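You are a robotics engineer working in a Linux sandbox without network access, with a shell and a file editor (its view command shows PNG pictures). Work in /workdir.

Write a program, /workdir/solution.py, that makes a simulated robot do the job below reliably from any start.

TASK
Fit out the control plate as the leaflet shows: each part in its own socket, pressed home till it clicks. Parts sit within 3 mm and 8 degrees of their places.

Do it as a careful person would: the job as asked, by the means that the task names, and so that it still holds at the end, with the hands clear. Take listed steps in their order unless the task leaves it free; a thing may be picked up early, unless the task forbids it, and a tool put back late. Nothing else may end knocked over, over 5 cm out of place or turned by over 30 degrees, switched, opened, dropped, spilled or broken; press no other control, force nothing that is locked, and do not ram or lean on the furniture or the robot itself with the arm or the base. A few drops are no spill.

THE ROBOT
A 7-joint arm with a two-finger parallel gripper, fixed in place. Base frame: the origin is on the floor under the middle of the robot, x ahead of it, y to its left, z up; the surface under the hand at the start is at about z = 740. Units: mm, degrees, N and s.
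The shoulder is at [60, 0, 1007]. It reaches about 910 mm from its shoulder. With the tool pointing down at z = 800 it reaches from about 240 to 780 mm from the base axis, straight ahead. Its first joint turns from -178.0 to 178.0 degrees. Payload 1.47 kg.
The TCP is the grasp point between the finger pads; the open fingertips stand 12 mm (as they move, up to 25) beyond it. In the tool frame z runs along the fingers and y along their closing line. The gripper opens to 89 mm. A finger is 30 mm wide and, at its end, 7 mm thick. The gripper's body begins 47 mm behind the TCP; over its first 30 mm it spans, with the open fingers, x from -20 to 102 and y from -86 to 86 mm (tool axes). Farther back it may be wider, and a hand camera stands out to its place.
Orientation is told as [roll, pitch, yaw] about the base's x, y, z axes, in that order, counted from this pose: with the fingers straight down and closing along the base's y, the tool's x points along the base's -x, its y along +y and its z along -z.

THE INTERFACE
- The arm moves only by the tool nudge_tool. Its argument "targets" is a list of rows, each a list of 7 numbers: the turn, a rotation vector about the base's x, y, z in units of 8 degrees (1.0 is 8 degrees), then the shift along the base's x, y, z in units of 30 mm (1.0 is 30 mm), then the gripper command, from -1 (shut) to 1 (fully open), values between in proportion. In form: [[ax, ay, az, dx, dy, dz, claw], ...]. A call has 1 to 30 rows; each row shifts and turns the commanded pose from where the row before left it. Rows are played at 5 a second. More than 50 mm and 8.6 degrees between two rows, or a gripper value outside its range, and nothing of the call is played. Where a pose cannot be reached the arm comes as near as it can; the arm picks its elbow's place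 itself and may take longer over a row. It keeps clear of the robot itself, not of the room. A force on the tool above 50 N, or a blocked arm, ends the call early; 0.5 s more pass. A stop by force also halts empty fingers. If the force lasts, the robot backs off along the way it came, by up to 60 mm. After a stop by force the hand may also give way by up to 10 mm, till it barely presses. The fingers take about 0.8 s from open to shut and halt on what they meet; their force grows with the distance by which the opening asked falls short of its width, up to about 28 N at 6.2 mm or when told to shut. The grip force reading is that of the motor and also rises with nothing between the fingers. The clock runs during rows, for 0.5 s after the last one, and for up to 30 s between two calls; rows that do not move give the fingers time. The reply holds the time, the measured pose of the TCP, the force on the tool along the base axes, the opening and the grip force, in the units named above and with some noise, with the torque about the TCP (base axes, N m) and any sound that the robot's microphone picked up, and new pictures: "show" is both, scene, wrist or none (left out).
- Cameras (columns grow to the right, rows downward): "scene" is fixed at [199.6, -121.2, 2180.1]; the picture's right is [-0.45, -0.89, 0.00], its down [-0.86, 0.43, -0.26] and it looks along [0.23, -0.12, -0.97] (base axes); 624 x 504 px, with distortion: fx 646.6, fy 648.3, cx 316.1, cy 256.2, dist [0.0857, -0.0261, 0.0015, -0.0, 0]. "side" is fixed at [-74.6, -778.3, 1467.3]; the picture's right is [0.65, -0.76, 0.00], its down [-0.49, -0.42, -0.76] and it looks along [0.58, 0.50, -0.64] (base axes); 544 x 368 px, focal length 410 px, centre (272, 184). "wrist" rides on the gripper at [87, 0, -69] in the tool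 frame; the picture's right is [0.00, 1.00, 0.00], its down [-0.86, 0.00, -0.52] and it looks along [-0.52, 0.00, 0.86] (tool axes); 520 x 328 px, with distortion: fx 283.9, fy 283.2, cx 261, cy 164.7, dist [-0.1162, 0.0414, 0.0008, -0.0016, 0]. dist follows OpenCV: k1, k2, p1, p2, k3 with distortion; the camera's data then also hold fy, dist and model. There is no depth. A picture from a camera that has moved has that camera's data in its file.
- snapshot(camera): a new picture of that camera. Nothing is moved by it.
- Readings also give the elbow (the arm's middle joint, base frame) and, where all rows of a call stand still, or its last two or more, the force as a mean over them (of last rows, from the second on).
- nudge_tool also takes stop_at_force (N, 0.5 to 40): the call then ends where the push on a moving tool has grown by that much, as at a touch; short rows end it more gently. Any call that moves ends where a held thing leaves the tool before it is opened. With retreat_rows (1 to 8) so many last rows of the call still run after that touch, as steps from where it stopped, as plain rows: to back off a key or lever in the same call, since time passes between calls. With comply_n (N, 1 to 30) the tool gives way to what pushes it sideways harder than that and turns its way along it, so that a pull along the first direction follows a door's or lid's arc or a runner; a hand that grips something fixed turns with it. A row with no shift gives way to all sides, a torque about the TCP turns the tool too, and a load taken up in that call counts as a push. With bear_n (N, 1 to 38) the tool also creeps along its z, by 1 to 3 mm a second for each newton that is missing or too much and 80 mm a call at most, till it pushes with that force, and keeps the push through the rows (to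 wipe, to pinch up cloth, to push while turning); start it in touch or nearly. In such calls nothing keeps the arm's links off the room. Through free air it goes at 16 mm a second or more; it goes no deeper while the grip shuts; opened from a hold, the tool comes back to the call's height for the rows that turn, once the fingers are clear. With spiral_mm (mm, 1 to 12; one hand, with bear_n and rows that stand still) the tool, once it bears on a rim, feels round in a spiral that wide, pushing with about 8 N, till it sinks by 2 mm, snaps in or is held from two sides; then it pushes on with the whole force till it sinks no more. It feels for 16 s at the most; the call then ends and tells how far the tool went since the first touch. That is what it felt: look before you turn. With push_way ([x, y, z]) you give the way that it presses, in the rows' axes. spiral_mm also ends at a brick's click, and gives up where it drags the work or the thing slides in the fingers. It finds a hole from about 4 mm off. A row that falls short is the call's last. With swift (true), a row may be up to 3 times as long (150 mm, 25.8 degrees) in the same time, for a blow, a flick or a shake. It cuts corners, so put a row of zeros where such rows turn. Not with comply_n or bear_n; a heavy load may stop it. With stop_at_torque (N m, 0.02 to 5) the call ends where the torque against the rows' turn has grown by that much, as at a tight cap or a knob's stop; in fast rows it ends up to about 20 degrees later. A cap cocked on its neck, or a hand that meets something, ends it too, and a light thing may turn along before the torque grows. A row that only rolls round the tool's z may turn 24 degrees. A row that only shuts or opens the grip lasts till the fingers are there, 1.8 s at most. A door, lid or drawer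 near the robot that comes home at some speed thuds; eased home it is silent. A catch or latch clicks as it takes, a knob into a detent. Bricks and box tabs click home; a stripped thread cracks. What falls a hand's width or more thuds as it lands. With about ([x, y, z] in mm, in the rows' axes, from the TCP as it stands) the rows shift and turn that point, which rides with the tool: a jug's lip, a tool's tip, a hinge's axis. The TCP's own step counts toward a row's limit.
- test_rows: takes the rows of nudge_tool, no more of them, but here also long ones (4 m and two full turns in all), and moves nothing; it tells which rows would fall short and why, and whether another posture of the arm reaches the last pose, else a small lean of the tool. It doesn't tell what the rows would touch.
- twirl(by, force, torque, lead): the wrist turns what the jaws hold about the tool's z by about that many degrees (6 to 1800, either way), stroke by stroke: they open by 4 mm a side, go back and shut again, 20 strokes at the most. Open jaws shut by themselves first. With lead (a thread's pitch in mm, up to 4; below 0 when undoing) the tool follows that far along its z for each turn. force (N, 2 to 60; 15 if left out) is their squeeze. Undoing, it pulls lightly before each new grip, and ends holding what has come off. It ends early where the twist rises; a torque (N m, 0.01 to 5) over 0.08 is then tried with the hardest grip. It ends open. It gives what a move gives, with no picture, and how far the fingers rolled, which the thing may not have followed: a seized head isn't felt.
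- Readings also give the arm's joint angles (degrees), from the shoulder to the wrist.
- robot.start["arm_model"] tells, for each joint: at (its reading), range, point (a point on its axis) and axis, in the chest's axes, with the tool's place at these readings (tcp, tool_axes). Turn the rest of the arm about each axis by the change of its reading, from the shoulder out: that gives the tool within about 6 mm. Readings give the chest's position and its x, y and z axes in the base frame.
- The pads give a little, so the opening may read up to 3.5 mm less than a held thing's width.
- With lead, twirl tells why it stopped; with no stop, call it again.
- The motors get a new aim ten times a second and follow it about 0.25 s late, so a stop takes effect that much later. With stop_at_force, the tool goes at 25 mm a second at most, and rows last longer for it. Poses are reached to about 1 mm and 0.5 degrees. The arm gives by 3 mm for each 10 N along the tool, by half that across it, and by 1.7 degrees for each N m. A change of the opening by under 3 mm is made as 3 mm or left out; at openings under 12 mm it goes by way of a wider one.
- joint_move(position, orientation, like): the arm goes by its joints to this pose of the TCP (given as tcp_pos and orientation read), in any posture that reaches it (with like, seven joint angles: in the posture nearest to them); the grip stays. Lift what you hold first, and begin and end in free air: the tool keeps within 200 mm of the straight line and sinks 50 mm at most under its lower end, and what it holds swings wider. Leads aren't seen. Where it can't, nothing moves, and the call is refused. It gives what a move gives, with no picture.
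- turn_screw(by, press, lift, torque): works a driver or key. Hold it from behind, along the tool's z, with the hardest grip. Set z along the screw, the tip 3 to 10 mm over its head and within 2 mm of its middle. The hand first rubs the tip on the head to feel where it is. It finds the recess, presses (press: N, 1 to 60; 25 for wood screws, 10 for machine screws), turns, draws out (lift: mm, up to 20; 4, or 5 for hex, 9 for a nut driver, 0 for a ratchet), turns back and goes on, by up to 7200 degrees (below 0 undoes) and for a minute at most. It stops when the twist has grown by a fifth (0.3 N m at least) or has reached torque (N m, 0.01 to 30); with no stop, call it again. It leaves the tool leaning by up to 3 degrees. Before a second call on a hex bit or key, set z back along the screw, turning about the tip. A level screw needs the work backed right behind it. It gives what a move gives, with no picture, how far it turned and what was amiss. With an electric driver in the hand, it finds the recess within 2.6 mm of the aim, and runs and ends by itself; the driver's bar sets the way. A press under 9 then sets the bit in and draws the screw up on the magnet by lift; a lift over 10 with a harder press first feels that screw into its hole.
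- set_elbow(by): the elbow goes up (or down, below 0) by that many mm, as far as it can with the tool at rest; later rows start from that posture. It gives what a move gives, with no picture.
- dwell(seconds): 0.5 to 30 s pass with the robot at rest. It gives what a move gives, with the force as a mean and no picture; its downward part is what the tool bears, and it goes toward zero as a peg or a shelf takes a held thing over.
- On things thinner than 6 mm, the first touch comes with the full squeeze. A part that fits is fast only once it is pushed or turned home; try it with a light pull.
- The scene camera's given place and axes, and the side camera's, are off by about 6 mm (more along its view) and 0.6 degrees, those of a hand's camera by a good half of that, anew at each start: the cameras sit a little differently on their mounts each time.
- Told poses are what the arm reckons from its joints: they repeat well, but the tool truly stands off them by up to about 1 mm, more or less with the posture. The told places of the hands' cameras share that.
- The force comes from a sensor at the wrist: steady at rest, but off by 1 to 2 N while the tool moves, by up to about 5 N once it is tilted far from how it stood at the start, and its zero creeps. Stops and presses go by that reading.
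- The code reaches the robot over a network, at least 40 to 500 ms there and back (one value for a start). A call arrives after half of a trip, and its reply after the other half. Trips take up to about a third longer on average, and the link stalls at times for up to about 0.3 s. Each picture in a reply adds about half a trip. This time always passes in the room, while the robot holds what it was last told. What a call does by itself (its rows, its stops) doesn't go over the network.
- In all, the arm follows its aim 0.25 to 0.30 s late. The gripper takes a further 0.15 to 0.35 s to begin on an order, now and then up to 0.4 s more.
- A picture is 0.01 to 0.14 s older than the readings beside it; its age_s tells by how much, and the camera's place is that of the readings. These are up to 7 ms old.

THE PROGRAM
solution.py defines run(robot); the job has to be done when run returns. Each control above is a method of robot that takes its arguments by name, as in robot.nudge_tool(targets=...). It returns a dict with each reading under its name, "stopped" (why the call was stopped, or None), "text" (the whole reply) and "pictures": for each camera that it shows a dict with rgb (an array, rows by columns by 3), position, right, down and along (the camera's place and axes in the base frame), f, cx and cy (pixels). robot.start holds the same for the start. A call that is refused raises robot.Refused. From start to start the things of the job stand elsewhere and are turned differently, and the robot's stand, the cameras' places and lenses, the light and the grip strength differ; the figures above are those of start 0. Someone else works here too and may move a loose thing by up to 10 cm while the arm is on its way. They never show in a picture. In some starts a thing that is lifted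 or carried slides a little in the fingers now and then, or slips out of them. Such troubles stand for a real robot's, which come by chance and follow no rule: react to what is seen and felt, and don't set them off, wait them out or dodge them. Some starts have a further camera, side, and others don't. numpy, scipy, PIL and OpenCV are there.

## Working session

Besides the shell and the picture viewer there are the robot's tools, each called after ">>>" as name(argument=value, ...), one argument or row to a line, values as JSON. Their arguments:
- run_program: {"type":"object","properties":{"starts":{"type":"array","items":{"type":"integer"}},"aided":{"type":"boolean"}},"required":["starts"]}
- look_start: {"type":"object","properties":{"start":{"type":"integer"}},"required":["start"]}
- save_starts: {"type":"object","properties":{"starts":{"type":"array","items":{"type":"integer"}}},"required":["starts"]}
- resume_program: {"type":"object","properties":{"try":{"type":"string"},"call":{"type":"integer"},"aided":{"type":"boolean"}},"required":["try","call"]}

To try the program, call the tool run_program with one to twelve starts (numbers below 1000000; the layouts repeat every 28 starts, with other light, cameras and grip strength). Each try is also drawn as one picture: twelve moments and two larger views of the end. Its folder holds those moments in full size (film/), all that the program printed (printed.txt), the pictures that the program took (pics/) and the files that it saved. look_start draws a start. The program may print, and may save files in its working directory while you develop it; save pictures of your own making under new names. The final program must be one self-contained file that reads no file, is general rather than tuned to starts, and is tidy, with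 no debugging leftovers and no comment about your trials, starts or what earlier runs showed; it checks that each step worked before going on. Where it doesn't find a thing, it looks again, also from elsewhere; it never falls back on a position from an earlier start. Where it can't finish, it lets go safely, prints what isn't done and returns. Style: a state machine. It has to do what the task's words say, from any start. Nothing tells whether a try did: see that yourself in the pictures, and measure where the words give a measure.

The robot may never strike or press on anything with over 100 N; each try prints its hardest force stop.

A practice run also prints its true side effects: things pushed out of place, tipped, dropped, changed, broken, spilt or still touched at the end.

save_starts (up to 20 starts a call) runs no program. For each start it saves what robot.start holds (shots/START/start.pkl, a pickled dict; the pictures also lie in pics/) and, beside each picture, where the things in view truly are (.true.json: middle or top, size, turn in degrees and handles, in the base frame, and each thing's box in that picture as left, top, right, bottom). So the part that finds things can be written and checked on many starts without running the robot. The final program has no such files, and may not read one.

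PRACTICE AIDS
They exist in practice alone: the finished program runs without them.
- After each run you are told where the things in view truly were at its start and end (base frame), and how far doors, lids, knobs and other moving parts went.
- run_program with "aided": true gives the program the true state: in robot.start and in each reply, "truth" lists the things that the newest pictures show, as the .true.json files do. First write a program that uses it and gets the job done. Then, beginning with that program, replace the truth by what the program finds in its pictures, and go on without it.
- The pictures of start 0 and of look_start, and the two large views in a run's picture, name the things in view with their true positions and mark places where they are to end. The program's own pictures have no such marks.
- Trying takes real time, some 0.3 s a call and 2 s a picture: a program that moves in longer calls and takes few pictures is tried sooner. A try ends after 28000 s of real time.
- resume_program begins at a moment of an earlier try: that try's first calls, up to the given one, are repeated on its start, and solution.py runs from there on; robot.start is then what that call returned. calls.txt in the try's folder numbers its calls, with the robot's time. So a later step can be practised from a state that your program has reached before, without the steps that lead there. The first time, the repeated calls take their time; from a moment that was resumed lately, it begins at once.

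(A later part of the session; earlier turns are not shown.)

View /tmp/m.png

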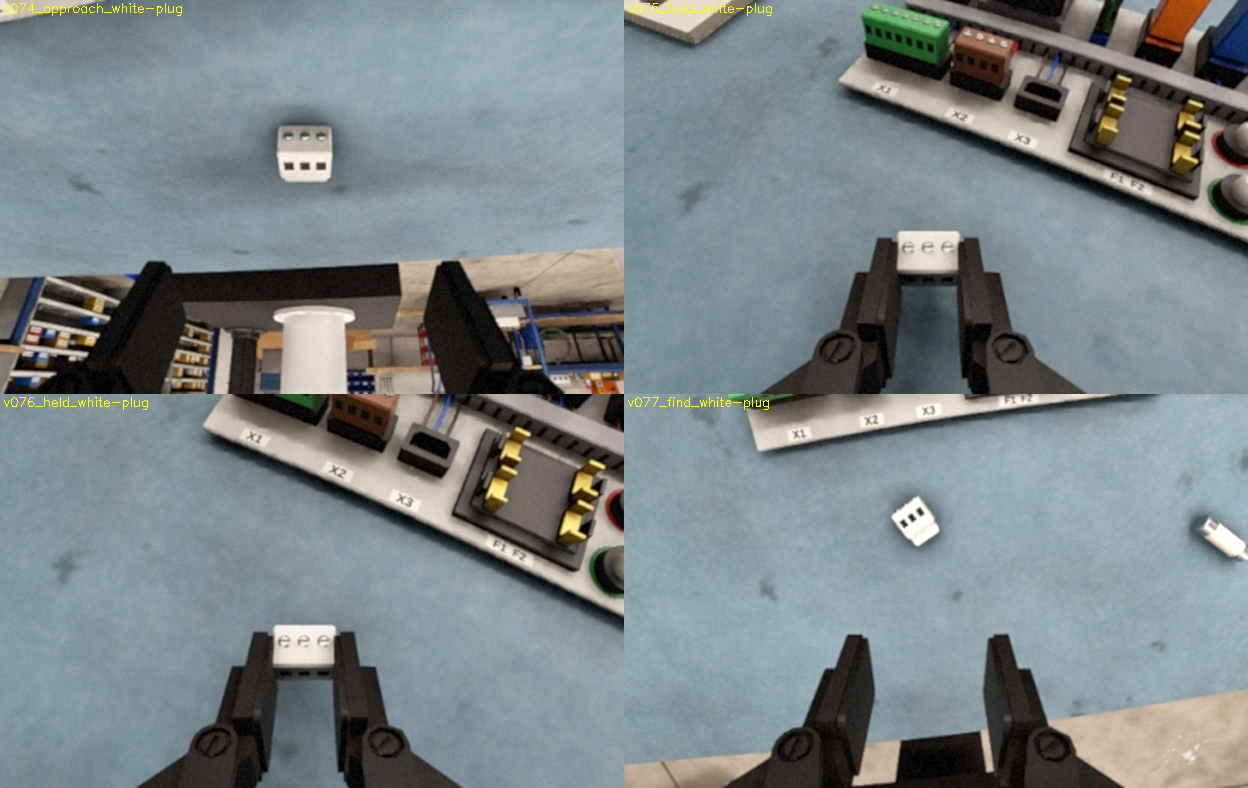

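```bash
cd /workdir && wc -l src/*.py && ls runs
```

```text
    99 src/a_geom.py
   166 src/b_arm.py
    84 src/c_hand.py
   126 src/d_view.py
   293 src/e_model.py
   107 src/f_things.py
   135 src/g_parts.py
   390 src/h_plan.py
   498 src/i_find.py
   545 src/z_main.py
  2443 total
002_start1
004_start0
005_start15
006_start24
007_start15
008_start1
008_start25
009_start1
010_start22
010_start5
011_start10
011_start16
011_start2
011_start23
012_start2
012_start22
012_start5
013_start16
013_start2
013_start22
013_start5
014_start11
014_start3
014_start4
014_start5
014_start6
014_start7
014_start8
014_start9
015_start28
015_start29
015_start38
015_start40
015_start41
015_start42
015_start43
015_start45
015_start46
015_start47
015_start48
015_start49
016_start0
017_start28
017_start51
017_start52
017_start53
017_start54
017_start55
018_start28
```

```bash
cd /workdir && cat src/z_main.py
```

```text
# ------------------------------------------------------------------ the job

class State(enum.Enum):
    SURVEY = enum.auto()
    CALIBRATE = enum.auto()
    CHOOSE = enum.auto()
    FIND = enum.auto()
    SEARCH = enum.auto()
    PLAN = enum.auto()
    APPROACH = enum.auto()
    GRASP = enum.auto()
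    CARRY = enum.auto()
    SET_DOWN = enum.auto()
    LOST = enum.auto()
    INSERT = enum.auto()
    CHECK = enum.auto()
    PRESS = enum.auto()
    INSPECT = enum.auto()
    DONE = enum.auto()


MOST_SETBACKS = 24
MOST_SURVEYS = 24


class Job:
    """The state machine. Each state is the method of its name, and returns the next state."""

    def __init__(self, robot):
        self.arm = Arm(robot)
        pickle.dump(dict(robot.start, pictures=None), open("start.pkl", "wb"))  #dbg
        self.room = Room(self.arm.kinematics)
        self.mount, self.bench_colour, self.calibrated = np.eye(4), None, False
        self.overviews, self.surveys, self.inspections = [], 0, 0
        self.part, self.move, self.hand, self.seat = None, None, None, None
        self.aside, self.misses = False, []
        self.searches = self.dead_ends = self.presses = 0

    def run(self):
        state = State.SURVEY
        try:
            while state is not State.DONE:
                log(int(self.arm.reply["time_s"]), f"#{self.arm.calls}", state.name, self.part.name if self.part else "")  #dbg
                state = getattr(self, state.name.lower())()
        finally:
            self.finish()

    # -------------------------------------------------------------- looking and travelling

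    def view(self, tag="", show="wrist"):
        arm = self.arm
        arm.play(arm.still(2), show=show)
        view = View(arm.pictures["wrist"], arm.tool, self.mount, self.bench_colour)
        view.screens = [(fingers_model(arm.opening), arm.tool)]
        self.bench_colour = view.bench if self.bench_colour is None else self.bench_colour
        self.dump(tag)  #dbg
        return view
    def dump(self, tag):  #dbg
        for camera, p in self.arm.pictures.items():  #dbg
            self.shots = getattr(self, "shots", 0) + 1  #dbg
            state = [(t.name, t.at, t.known, t.fitted, getattr(t, "dropped", 0)) for t in self.room.holders + self.room.parts]  #dbg
            name = f"v{self.shots:03d}_{tag}_{self.part.name if self.part else camera}.pkl".replace(" ", "-")  #dbg
            pickle.dump(dict(p, tool=self.arm.tool if camera == "wrist" else None, opening=self.arm.opening, tag=tag, truth=self.arm.reply.get("truth"), mount=self.mount, plate=self.room.plate, state=state, colour=self.bench_colour, hand=self.hand, part=self.part and self.part.name, strangers=self.room.strangers, fixed=[f.at for f in self.room.fixtures], seat=self.seat, q=self.arm.joints), open(name, "wb"))  #dbg
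        log("   v", self.shots, tag)  #dbg

    def sight(self, tag=""):
        """A new view to seek the part in: against the bench with all else masked or,
        if it was dropped, against all that it may lie on."""
        view, part, room = self.view(tag), self.part, self.room
        if part.dropped:
            return Sight(view, scenery=room.scenery(part))
        others = [thing.box() for thing in room.known(part) if thing.known and not thing.fitted]
        return Sight(view, room.fixed_boxes() + others)

    def holding(self):
        return self.hand is not None and abs(self.arm.opening - self.move.width) < 4

    def travel(self, goal):
        """Goes round and over things to a pose; tells whether it got there with what it holds."""
        arm, load, carried = self.arm, np.zeros((0, 3)), None
        if self.hand is not None:
            carried, load = self.part, self.part.load(self.hand)
        elif arm.opening < 80 and arm.tool[2, 3] > self.room.bench + 100:
            arm.grip(FULL_OPENING)
        if max(gap(arm.tool, goal)) > 12:
            route = self.room.route(arm.joints, goal, arm.opening, self.room.obstacles(carried), load)
            if route is None or carried: log("   route", self.room.way if route else "NO ROUTE")  #dbg
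            if route is None or (route[0] > 1 and not arm.rise(route[0], 25)) or not arm.swing(route[1]):
                return False
        return arm.move(goal, 25) and (carried is None or self.holding())

    def look_at(self, target, distance, spin=0, leans=(10, 25, 40, 55)):
        """Goes where the hand's camera sees a point, facing so many degrees off outward."""
        tool = self.room.viewpoint(target, distance, self.outward(target) + spin, leans)
        return tool is not None and self.travel(tool)

    def outward(self, place):
        return heading(place - self.arm.kinematics.shoulder)

    def setback(self, state, why):
        """Goes on with a state after something went amiss, unless this part has had too many tries."""
        print(f"{self.part.name}: {why}")
        self.part.setbacks += 1
        if self.part.setbacks < MOST_SETBACKS:
            return state
        self.let_go()
        return State.CHOOSE

    def let_go(self):
        """Leaves a held part on the bench, as gently as can be."""
        arm, room = self.arm, self.room
        if self.holding():
            move = Planner(room, self.part).way_down(arm.joints, self.hand, self.move.width)
            if move:
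                self.travel(room.over_goal(self.part, move) @ self.hand)
        if self.hand is not None:
            self.release_below()

    def release_below(self):
        """Lowers what may still be between the fingers till it touches, and opens them.
        The part is taken to lie below them, on the face that was lowest."""
        arm, part, room = self.arm, self.part, self.room
        arm.play(arm.still(4))
        if arm.opening > 2:
            arm.feel(shifted(arm.tool, Z * (room.bench + 22 - arm.tool[2, 3])), 3, 4)
            arm.grip(arm.opening + 12)
        at = arm.tool @ inverse(self.hand)
        rest = max(part.rests(), key=lambda rest: rest[2] @ at[2, :3])
        level = turn(Z, turn_vector(at[:3, :3] @ rest.T)[2]) @ rest
        part.at = room.resting(part.model, apply(at, part.model.middle)[:2], level)
        part.known, part.dropped, self.hand = False, True, None
        arm.rise(HOVER)

    # -------------------------------------------------------------- taking stock

    def survey(self):
        """Looks the bench over from high above, and finds the plate and the parts."""
        arm, room = self.arm, self.room
        self.surveys += 1
        if self.surveys > MOST_SURVEYS:
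            return State.DONE
        if arm.tool[2, 3] < room.bench + 250 and room.plate is not None:
            self.travel(hand_pose((400, 0, room.bench + 340), 0, 20))
        self.overviews, offset = [], 11 * (self.surveys % 3 - 1)
        for k, (azimuth, reach, lean) in enumerate(((-66, 580, 33), (-22, 580, 33), (22, 580, 33), (66, 580, 33),
                                                    (30, 390, 20), (-30, 390, 20))):
            place = arm.kinematics.shoulder * (1, 1, 0) + reach * direction(azimuth + offset) + (room.bench + 360) * Z
            arm.swing([arm.kinematics.solve(hand_pose(place, azimuth + offset, lean))])
            self.overviews.append(self.view("survey", "both" if k in (0, 3) else "wrist"))
            if "scene" in arm.pictures:
                self.overviews.append(View(arm.pictures["scene"]))
        room.chart = Chart([Sight(view) for view in self.overviews], room.bench)
        found = find_plate(room, [view for view in self.overviews if view.tool is not None])
        log("   plate", found.pose[:3, 3], heading(found.pose[:3, 0]), found.support)  #dbg
        if found.support < 0.3:
            print("the plate is not found")
            return State.SURVEY
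        unmoved = self.calibrated and among(found.pose, [room.plate], 5, 2) and self.hand is None
        if not unmoved:
            room.place_plate(found.pose)
        self.take_stock()
        if not unmoved:
            return State.CALIBRATE
        return State.FIND if self.part.at is not None else self.setback(State.SEARCH, "not seen")

    def take_stock(self):
        """Enters the loose things anew from the overviews. One that they do not show keeps its old place."""
        room = self.room
        for view in self.overviews:
            if view.tool is not None:
                view.pose = view.told @ self.mount
            else:
                seen = fit(room.assembly(), room.plate, [view], (15, 15, 0.1, 0.01, 0.01, 0.7), (7, 4, 2, 1)).pose
                view.pose = room.plate @ inverse(seen) @ view.pose
        loose = [thing for thing in room.holders + room.parts
                 if not thing.fitted and (thing is not self.part or self.hand is None)]
        before = [(thing.at, thing.known) for thing in loose]
        for thing in loose:
            thing.at, thing.known = None, False
        room.chart = Chart([Sight(view) for view in self.overviews], room.bench)
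        take_stock(room, self.overviews)
        log("   stock", *[f"{t.name}:{getattr(t, 'score', 0):.2f}" for t in loose if t.at is not None and getattr(t, "score", 0) < 0.7], *[t.name + ":MISSING" for t in loose if t.at is None])  #dbg
        log("   fixtures", *[f"{f.dbg[1].support:.2f}/{f.dbg[2].support:.2f}" for f in room.fixtures], "strangers", len(room.strangers))  #dbg
        for thing, (at, known) in zip(loose, before):
            if thing.at is None:
                thing.at = at
            elif known and np.linalg.norm(apply(thing.at, thing.model.middle) - apply(at, thing.model.middle)) < 12:
                thing.at, thing.known = at, True

    def calibrate(self):
        """Measures the plate's pose and the hand camera's place from views all round the plate."""
        room, views = self.room, []
        for spin, lean in ((0, 20), (75, 15), (150, -10), (0, -10), (-75, 15), (-150, -10)):
            if self.look_at(room.plate[:3, 3], 245, spin, (lean, lean + 15, lean + 30)):
                views.append(self.view("plate"))
        mount, found = fit_mount(room.assembly(), room.plate, views, self.mount) if len(views) > 2 else (None, None)
        if found is not None: log("   calib", len(views), small_motion(mount) * [1, 1, 1, 57.3, 57.3, 57.3], found.pose[:3, 3], heading(found.pose[:3, 0]), found.support)  #dbg
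        if found is None or found.support < 0.5:
            print("the plate could not be measured")
            return State.SURVEY
        room.bench, self.mount, self.calibrated = found.pose[2, 3], mount, True
        room.place_plate(found.pose)
        self.take_stock()
        return State.CARRY if self.hand is not None else State.CHOOSE

    # -------------------------------------------------------------- finding a part

    def choose(self):
        """Takes up the next part of the leaflet. The cover does not go over a missing fuse."""
        fuses_in = all(part.fitted for part in self.room.parts if part.axis is X)
        todo = [part for part in self.room.parts if not part.fitted and part.setbacks < MOST_SETBACKS
                and (fuses_in or part.name != "fuse cover")]
        if not todo:
            return State.INSPECT
        self.part, self.aside, self.misses = todo[0], False, []
        self.searches = self.dead_ends = self.presses = 0
        if self.part.clicked:
            self.seat = self.part.at
            return State.PRESS
        return State.FIND if self.part.at is not None else State.SURVEY

    def find(self):
        """Looks at the part from above, and from its keyed side too unless it lies as it was put out."""
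        part, room = self.part, self.room
        if not self.look_at(apply(part.at, part.model.middle), 240):
            return self.setback(State.SEARCH, "cannot be looked at")
        sights = [self.sight("find")]
        found = locate(part, sights, room, 150)
        if part.dropped or (found.convincing and not part.stands):
            self.report(found)  #dbg
            if found.convincing:
                part.at, part.known = found.pose, False
            middle = apply(part.at, part.model.middle)
            if self.look_at(middle, 200, self.keyed_side() if found.convincing else 80, (-15, 0, 20, 45)):
                found = locate(part, sights + [self.sight("key")], room, 50 if found.convincing else 150)
        self.report(found)  #dbg
        if not found.convincing:
            return self.setback(State.SEARCH, "not where it was")
        part.at, part.known = found.pose, True
        notice_moves(room, sights[0].view, part)
        return State.PLAN
    def report(self, found):  #dbg
        m = self.part.model.middle; rival = [r.merit for r in locate.results if not same_turn(self.part, r.pose, found.pose)]  #dbg
        log("   found", apply(found.pose, m) - apply(self.part.at, m), gap(found.pose, self.part.at)[1], "up", found.pose[2, :3].round(2), found.support, found.colour, "rival", max(rival, default=0) - found.merit, "key", getattr(read_key, "margin", "")); read_key.margin = ""  #dbg

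    def keyed_side(self):
        """How many degrees off outward the side lies that tells the part's way round."""
        at = self.part.at
        outward = self.outward(at[:3, 3])
        if abs(at[2, 2]) < 0.7:
            return wrap(heading(-at[:3, 2]) - outward)
        return wrap(heading(at[:3, 1] if self.part.stands else at[:3, 0]) - outward, 180)

    def search(self):
        """Looks, in turn, round the place where the part was, over the whole bench and over the plate."""
        part, room = self.part, self.room
        self.searches += 1
        if part.at is None or self.searches % 3 == 2:
            return State.SURVEY
        part.dropped |= self.searches > 2
        places = [apply(part.at, part.model.middle)] if self.searches % 3 else apply(room.plate, [(-70, 0, 20), (70, 0, 20)])
        for place in places:
            sights = [self.sight("search") for spin in (60, -60) if self.look_at(place, 300, spin, (15, 30, 45))]
            for group in [[sight] for sight in sights] + [sights] * (part.dropped and len(sights) > 1):
                found = locate(part, group, room, 350 if self.searches % 3 else 1500)
                self.report(found)  #dbg
                if found.convincing:
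                    part.at, part.known = found.pose, False
                    return State.FIND
        return self.setback(State.SEARCH, "not found")

    # -------------------------------------------------------------- fetching it

    def plan(self):
        """Finds the part's next move. Where another part is in the way, that one is set aside first."""
        part, planner = self.part, Planner(self.room, self.part)
        self.move = planner.plan(self.arm.joints, self.aside)
        if self.move is None:
            self.dead_ends += 1
            if self.dead_ends > 5:
                part.setbacks = MOST_SETBACKS
            elif self.dead_ends > 1 and not self.aside and (blocker := planner.blocker(self.arm.joints)):
                state = self.setback(State.FIND, f"the {blocker.name} is in the way")
                self.part, self.aside = blocker, True
                return state
            return self.setback(State.SURVEY if self.dead_ends == 3 else State.FIND, "no way to take it")
        lean = lambda t: round(heading([-t[2, 2], t[2, 0]])); m = self.move  #dbg
        log("   move", self.part.at[:3, 3].round(), lean(self.part.at @ m.hand), m.opening, m.width, m.release, "fit" if m.fits else (lean(m.goal @ m.hand), m.goal[:2, 3].round()))  #dbg
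        return State.APPROACH

    def approach(self):
        """Goes over the part, and makes sure of its pose from there."""
        part, room, move = self.part, self.room, self.move
        if not self.travel(Planner(room, part).hover(part.at @ move.hand)):
            part.vain.append(part.at @ move.hand)
            return self.setback(State.FIND, "not reached")
        if self.arm.opening < 80:
            self.arm.grip(FULL_OPENING)
        sight = self.sight("approach")
        found = confirm(part, sight, room)
        self.report(found)  #dbg
        spins = range(0, 360, 180 if part.letters is not None else part.alike)
        turned = min((found.pose @ pose(rotation=turn(Z, spin)) for spin in spins), key=lambda at: gap(at, part.at)[1])
        if part.alike < 90 and part.at[2, 2] > 0.9:
            turned[:3, :3] = part.at[:3, :3]
        shift, spin = gap(turned, part.at)
        if not found.convincing or shift > 25 or spin > 25:
            part.at, part.known = found.pose if found.convincing else part.at, False
            part.dropped |= bool(part.former)
            return self.setback(State.FIND, "has moved")
        if not same_turn(part, turned, found.pose):
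            part.at = found.pose
            return self.setback(State.PLAN, "stands the other way round")
        part.at = turned
        moved = notice_moves(room, sight.view, part)
        return self.setback(State.PLAN, "things have shifted") if moved or shift > 5 or spin > 10 else State.GRASP

    def grasp(self):
        """Takes the part and lifts it a little. One that holds fast in its socket is home already."""
        arm, part, move = self.arm, self.part, self.move
        tool = part.at @ move.hand
        arm.aim_fingers(move.opening)
        arm.play(arm.rows(shifted(tool, Z * 42), 8) + arm.still(3))
        arm.feel(shifted(tool, Z * 8), 5, 7)
        if arm.feel(tool, 2, 6) and arm.tool[2, 3] > tool[2, 3] + 2:
            return self.give_up_grasp("the fingers met something")
        arm.settle(tool, 0.6)
        arm.grip(0)
        log("   grip", arm.tool[:3, 3] - tool[:3, 3], arm.opening, arm.reply["grasp_force"], arm.force)  #dbg
        if abs(arm.opening - move.width) > 3:
            arm.grip(move.opening)
            return self.give_up_grasp("not gripped as meant")
        self.hand = move.hand @ pose(apply(inverse(tool), arm.tool[:3, 3]) * (1, 0, 1))
        self.lifted = arm.reply["time_s"]  #dbg
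        if not arm.feel(shifted(arm.tool, Z * LIFT), 4, 10) or not self.holding():
            return State.CARRY if self.holding() else State.LOST
        log("   resists", arm.tool[:3, 3] - tool[:3, 3], arm.force, arm.stopped)  #dbg
        self.seat = self.room.plate @ part.seat
        if arm.tool[2, 3] > tool[2, 3] + 4 or np.linalg.norm(part.at[:3, 3] - self.seat[:3, 3]) > 2.5:
            return State.CARRY if arm.rise(10, 3) and self.holding() else State.LOST
        part.clicked = True
        return self.leave_in_socket()

    def give_up_grasp(self, why):
        self.arm.rise(HOVER)
        self.part.vain.append(self.part.at @ self.move.hand)
        self.part.known, self.part.dropped = False, True
        return self.setback(State.FIND, why)

    def goal(self):
        return self.room.plate @ self.move.goal if self.move.fits else self.move.goal

    def carry(self):
        """Takes the part over its goal, and sees how it sits in the fingers there."""
        arm, part, room, move = self.arm, self.part, self.room, self.move
        if not self.travel(room.over_goal(part, move) @ self.hand):
            return self.put_back("no way to its place") if self.holding() else State.LOST
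        view = self.view("held")
        if not self.holding():
            return State.LOST
        view.light = 0.3
        found = locate_in_hand(part, arm.tool @ inverse(self.hand), Sight(view), room, bool(self.misses))
        log("   held", small_motion(inverse(arm.tool) @ found.pose @ self.hand) * [1, 1, 1, 57.3, 57.3, 57.3], found.support, found.colour)  #dbg
        slid = sum(gap(found.pose, arm.tool @ inverse(self.hand)))
        self.hand, part.at = inverse(found.pose) @ arm.tool, found.pose
        view.screens.append((part.model, found.pose))
        view.light = 1.0
        if move.fits:
            plate = locate_plate(view, room)
            log("   plate", (plate.pose @ move.goal - self.goal())[:3, 3], gap(plate.pose, room.plate)[1], plate.support, plate.points)  #dbg
            if plate.support < 0.3:
                return self.setback(State.SURVEY, "the plate is not where it was")
            self.seat = plate.pose @ move.goal
            room.place_plate(plate.pose)
        else:
            notice_moves(room, view, part)
        entered = shifted(self.goal() @ self.hand, Z * (min(3.5, part.depth / 2) if move.fits else 0))
        if Planner(room, part).space(entered, move.release, move.width) < (-0.7 if move.fits else 1) and part.stands:
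            return self.put_back("no room for the hand")
        if slid > 9:
            return self.setback(State.CARRY, "slid in the fingers")
        return State.INSERT if move.fits else State.SET_DOWN

    def put_back(self, why):
        """Makes for a place on the bench where the part can be gripped anew."""
        move = Planner(self.room, self.part).way_down(self.arm.joints, self.hand, self.move.width)
        if move is None:
            self.release_below()
            return self.setback(State.FIND, why)
        self.move = move
        return self.setback(State.CARRY, why)

    def set_down(self):
        arm, part = self.arm, self.part
        tool = self.goal() @ self.hand
        if not arm.feel(shifted(tool, Z * 3), 3, 5):
            arm.settle(shifted(tool, Z * 3), 0.7)
            arm.feel(shifted(tool, -Z * 4), 0.7, 2.5)
        part.former.append(self.goal())
        if "blocked" in str(arm.stopped):
            return self.put_back("the arm met something")
        arm.ease()
        if not self.holding():
            return State.LOST
        log("   set", arm.tool[:3, 3] - tool[:3, 3], arm.force)  #dbg
        arm.grip(self.move.release)
        part.at, part.known, self.hand = self.goal(), not part.dropped, None
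        arm.rise(35, 8)
        state = State.CHOOSE if self.aside else State.FIND if part.dropped else State.PLAN
        return self.setback(state, "was set down once more") if len(part.former) > 5 else state

    def lost(self):
        log("   lost after", self.arm.reply["time_s"] - self.lifted, "height", apply(self.arm.tool @ inverse(self.hand), self.part.model.hull)[:, 2].min() - self.room.bench, "on plate", apply(inverse(self.room.plate), self.arm.tool[:3, 3]), self.arm.opening)  #dbg
        self.release_below()
        return self.setback(State.FIND, "slipped out of the fingers")

    # -------------------------------------------------------------- fitting it

    def push_rows(self, tool):
        """Rows down to a pose and beyond. They bear a little towards the base, as the arm gives outward."""
        inward = -direction(self.outward(tool[:3, 3]))
        return self.arm.rows(tool, 1.2) + self.arm.rows(shifted(tool, 10 * (0.2 * inward - Z)), 1.2, tool)

    def insert(self):
        """Pushes the held part into its socket till it clicks. After a miss it aims a little aside,
        or feels round for the socket; a part that keeps missing is set down and looked at anew."""
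        arm, part, clicks = self.arm, self.part, self.arm.clicks
        home = self.seat @ self.hand @ pose(X * part.lead)
        tool = shifted(home, self.likeliest_offset() - 0.3 * direction(self.outward(home[:3, 3])))
        ready = shifted(tool, Z * (part.depth + 2.5))
        arm.move(ready, 4)
        arm.settle(ready, 0.45)
        if not self.holding():
            return State.LOST
        log("   ready", arm.tool[:3, 3] - home[:3, 3], "aim", tool[:3, 3] - home[:3, 3])  #dbg
        if len(self.misses) % 3 == 2 and part.axis is not X:
            arm.play(arm.still(10), bear_n=part.push, spiral_mm=2.5, push_way=[0, 0, -1])
            log("   spiral", arm.tool[:3, 3] - home[:3, 3], arm.force, arm.stopped)  #dbg
        elif not (part.depth > 12 and arm.feel(shifted(tool, Z * 5), 2.5, 6)):
            arm.play(self.push_rows(tool), stop_at_force=part.push)
        off = arm.tool[:3, 3] - home[:3, 3]
        log("   pushed", off, arm.force, arm.clicks - clicks)  #dbg
        if arm.clicks == clicks and off[2] < part.catch and self.holding():
            arm.ease()
            arm.play(self.push_rows(shifted(arm.tool, -Z * 3)), stop_at_force=part.push + 6)
            log("   again", arm.tool[:3, 3] - home[:3, 3], arm.force, arm.clicks - clicks)  #dbg
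        arm.ease()
        part.clicked = arm.clicks > clicks
        if part.clicked or off[2] < part.catch or not self.holding():
            return self.leave_in_socket()
        arm.rise(part.depth + 7 - off[2], 3)
        self.misses.append(off)
        if len(self.misses) < 6:
            return self.setback(State.CARRY, "stayed on the rim of its socket")
        self.misses, part.dropped = [], True
        return self.put_back("does not go into its socket")

    def likeliest_offset(self):
        """Where the socket most likely is from where it was seen, given the places at which
        the part has missed it. A fuse can only miss lengthwise."""
        steps = np.linspace(-2, 2, 21)
        places = np.array(list(itertools.product(steps, [0] if self.part.axis is X else steps, [0]))) @ self.seat[:3, :3].T
        odds = np.exp(-(places ** 2).sum(1))
        for missed in self.misses:
            odds *= 1 - 0.9 * np.exp(-1.4 * ((places - missed)[:, :2] ** 2).sum(1))
        return places[odds.argmax()]

    def leave_in_socket(self):
        self.arm.grip(self.move.release)
        self.part.at, self.part.known, self.hand, self.presses = self.seat, True, None, 0
        self.arm.rise(HOVER, 8)
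        return State.CHECK

    def check(self):
        """Sees whether the part that was let go of is home."""
        part = self.part
        self.arm.grip(FULL_OPENING)
        height, lean, found = seating(part, self.seat, [Sight(self.view("check"))], self.room)
        log("   seen", height, lean, found.support, found.colour, part.clicked)  #dbg
        seen = found.support > 0.35
        if part.clicked and (self.presses or (seen and height < 2.5 and lean < 6)):
            part.fitted = True
            print(f"{part.name}: fitted")
            return State.CHOOSE
        if self.presses < 2 and (part.clicked or (seen and height < part.catch + 1)):
            return State.PRESS
        part.known, part.dropped = False, True
        return self.setback(State.FIND, "did not go home")

    def press(self):
        """Presses the part home with the tips of the shut fingers, and feels whether its top is where it should be."""
        arm, part, clicks = self.arm, self.part, self.arm.clicks
        self.presses += 1
        planner, top = Planner(self.room, part), apply(self.seat, (*part.thumb, part.model.high[2])) + Z * tip_reach(0)
        spins = (0, 180) if part.axis is X else (0, 180, 90, -90)
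        tools = [hand_pose(top, heading(self.seat[:3, 0]) + spin) for spin in spins]
        tool = min((tool for tool in tools if planner.space(tool, 0, 0) > 0), key=planner.wrist_cost, default=None)
        if tool is None or not self.travel(shifted(tool, Z * (HOVER - 10))):
            return self.setback(State.CHECK, "cannot be pressed")
        arm.grip(0)
        if not arm.feel(shifted(tool, Z * (part.catch + 3)), 4, 5):
            arm.play(self.push_rows(tool), stop_at_force=part.push + 4 * self.presses)
        height = arm.tool[2, 3] - tool[2, 3]
        log("   pressed", arm.tool[:3, 3] - tool[:3, 3], arm.force, arm.clicks - clicks)  #dbg
        part.clicked = (part.clicked or arm.clicks > clicks) and -3.5 < height < 2
        arm.rise(HOVER - 10 - height, 6)
        return State.CHECK

    # -------------------------------------------------------------- the end

    def inspect(self):
        """Looks the plate over for parts that have come up again, to have them pressed."""
        room, self.part, sights = self.room, None, []
        self.inspections += 1
        if self.inspections > 2:
            return State.DONE
        for x, y in ((-70, 40), (70, 40), (70, -40), (-70, -40)):
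            place = apply(room.plate, (x, y, 30))
            if self.look_at(place, 200, wrap(heading(room.plate[:3, 1] * y) - self.outward(place)), (-12, 0, 45, 60)):
                view = self.view("inspect")
                view.pose = room.plate @ inverse(locate_plate(view, room).pose) @ view.pose
                sights.append(Sight(view))
        doubtful = []
        for part in room.fitted():
            if sights and part.axis is not X:
                height, lean, found = seating(part, part.at, sights, room)
                log("   inspect", part.name, height, lean, found.support, found.colour)  #dbg
                doubtful += [part] * bool(height > 1.8 or lean > 5 or found.support < 0.25)
        for part in doubtful:
            print(f"{part.name}: may have come up")
            part.fitted = False
        return State.CHOOSE if doubtful else State.DONE

    def finish(self):
        """Lets go, takes the hand clear and tells how things stand."""
        if self.room.plate is not None:
            self.let_go()
            if not self.travel(hand_pose((380, 0, self.room.bench + 260), 0)):
                self.arm.rise(80)
        left = [part.name for part in self.room.parts if not part.fitted]
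        print("not done: " + ", ".join(left) if left else "all parts are fitted")


def run(robot):
    Job(robot).run()
```

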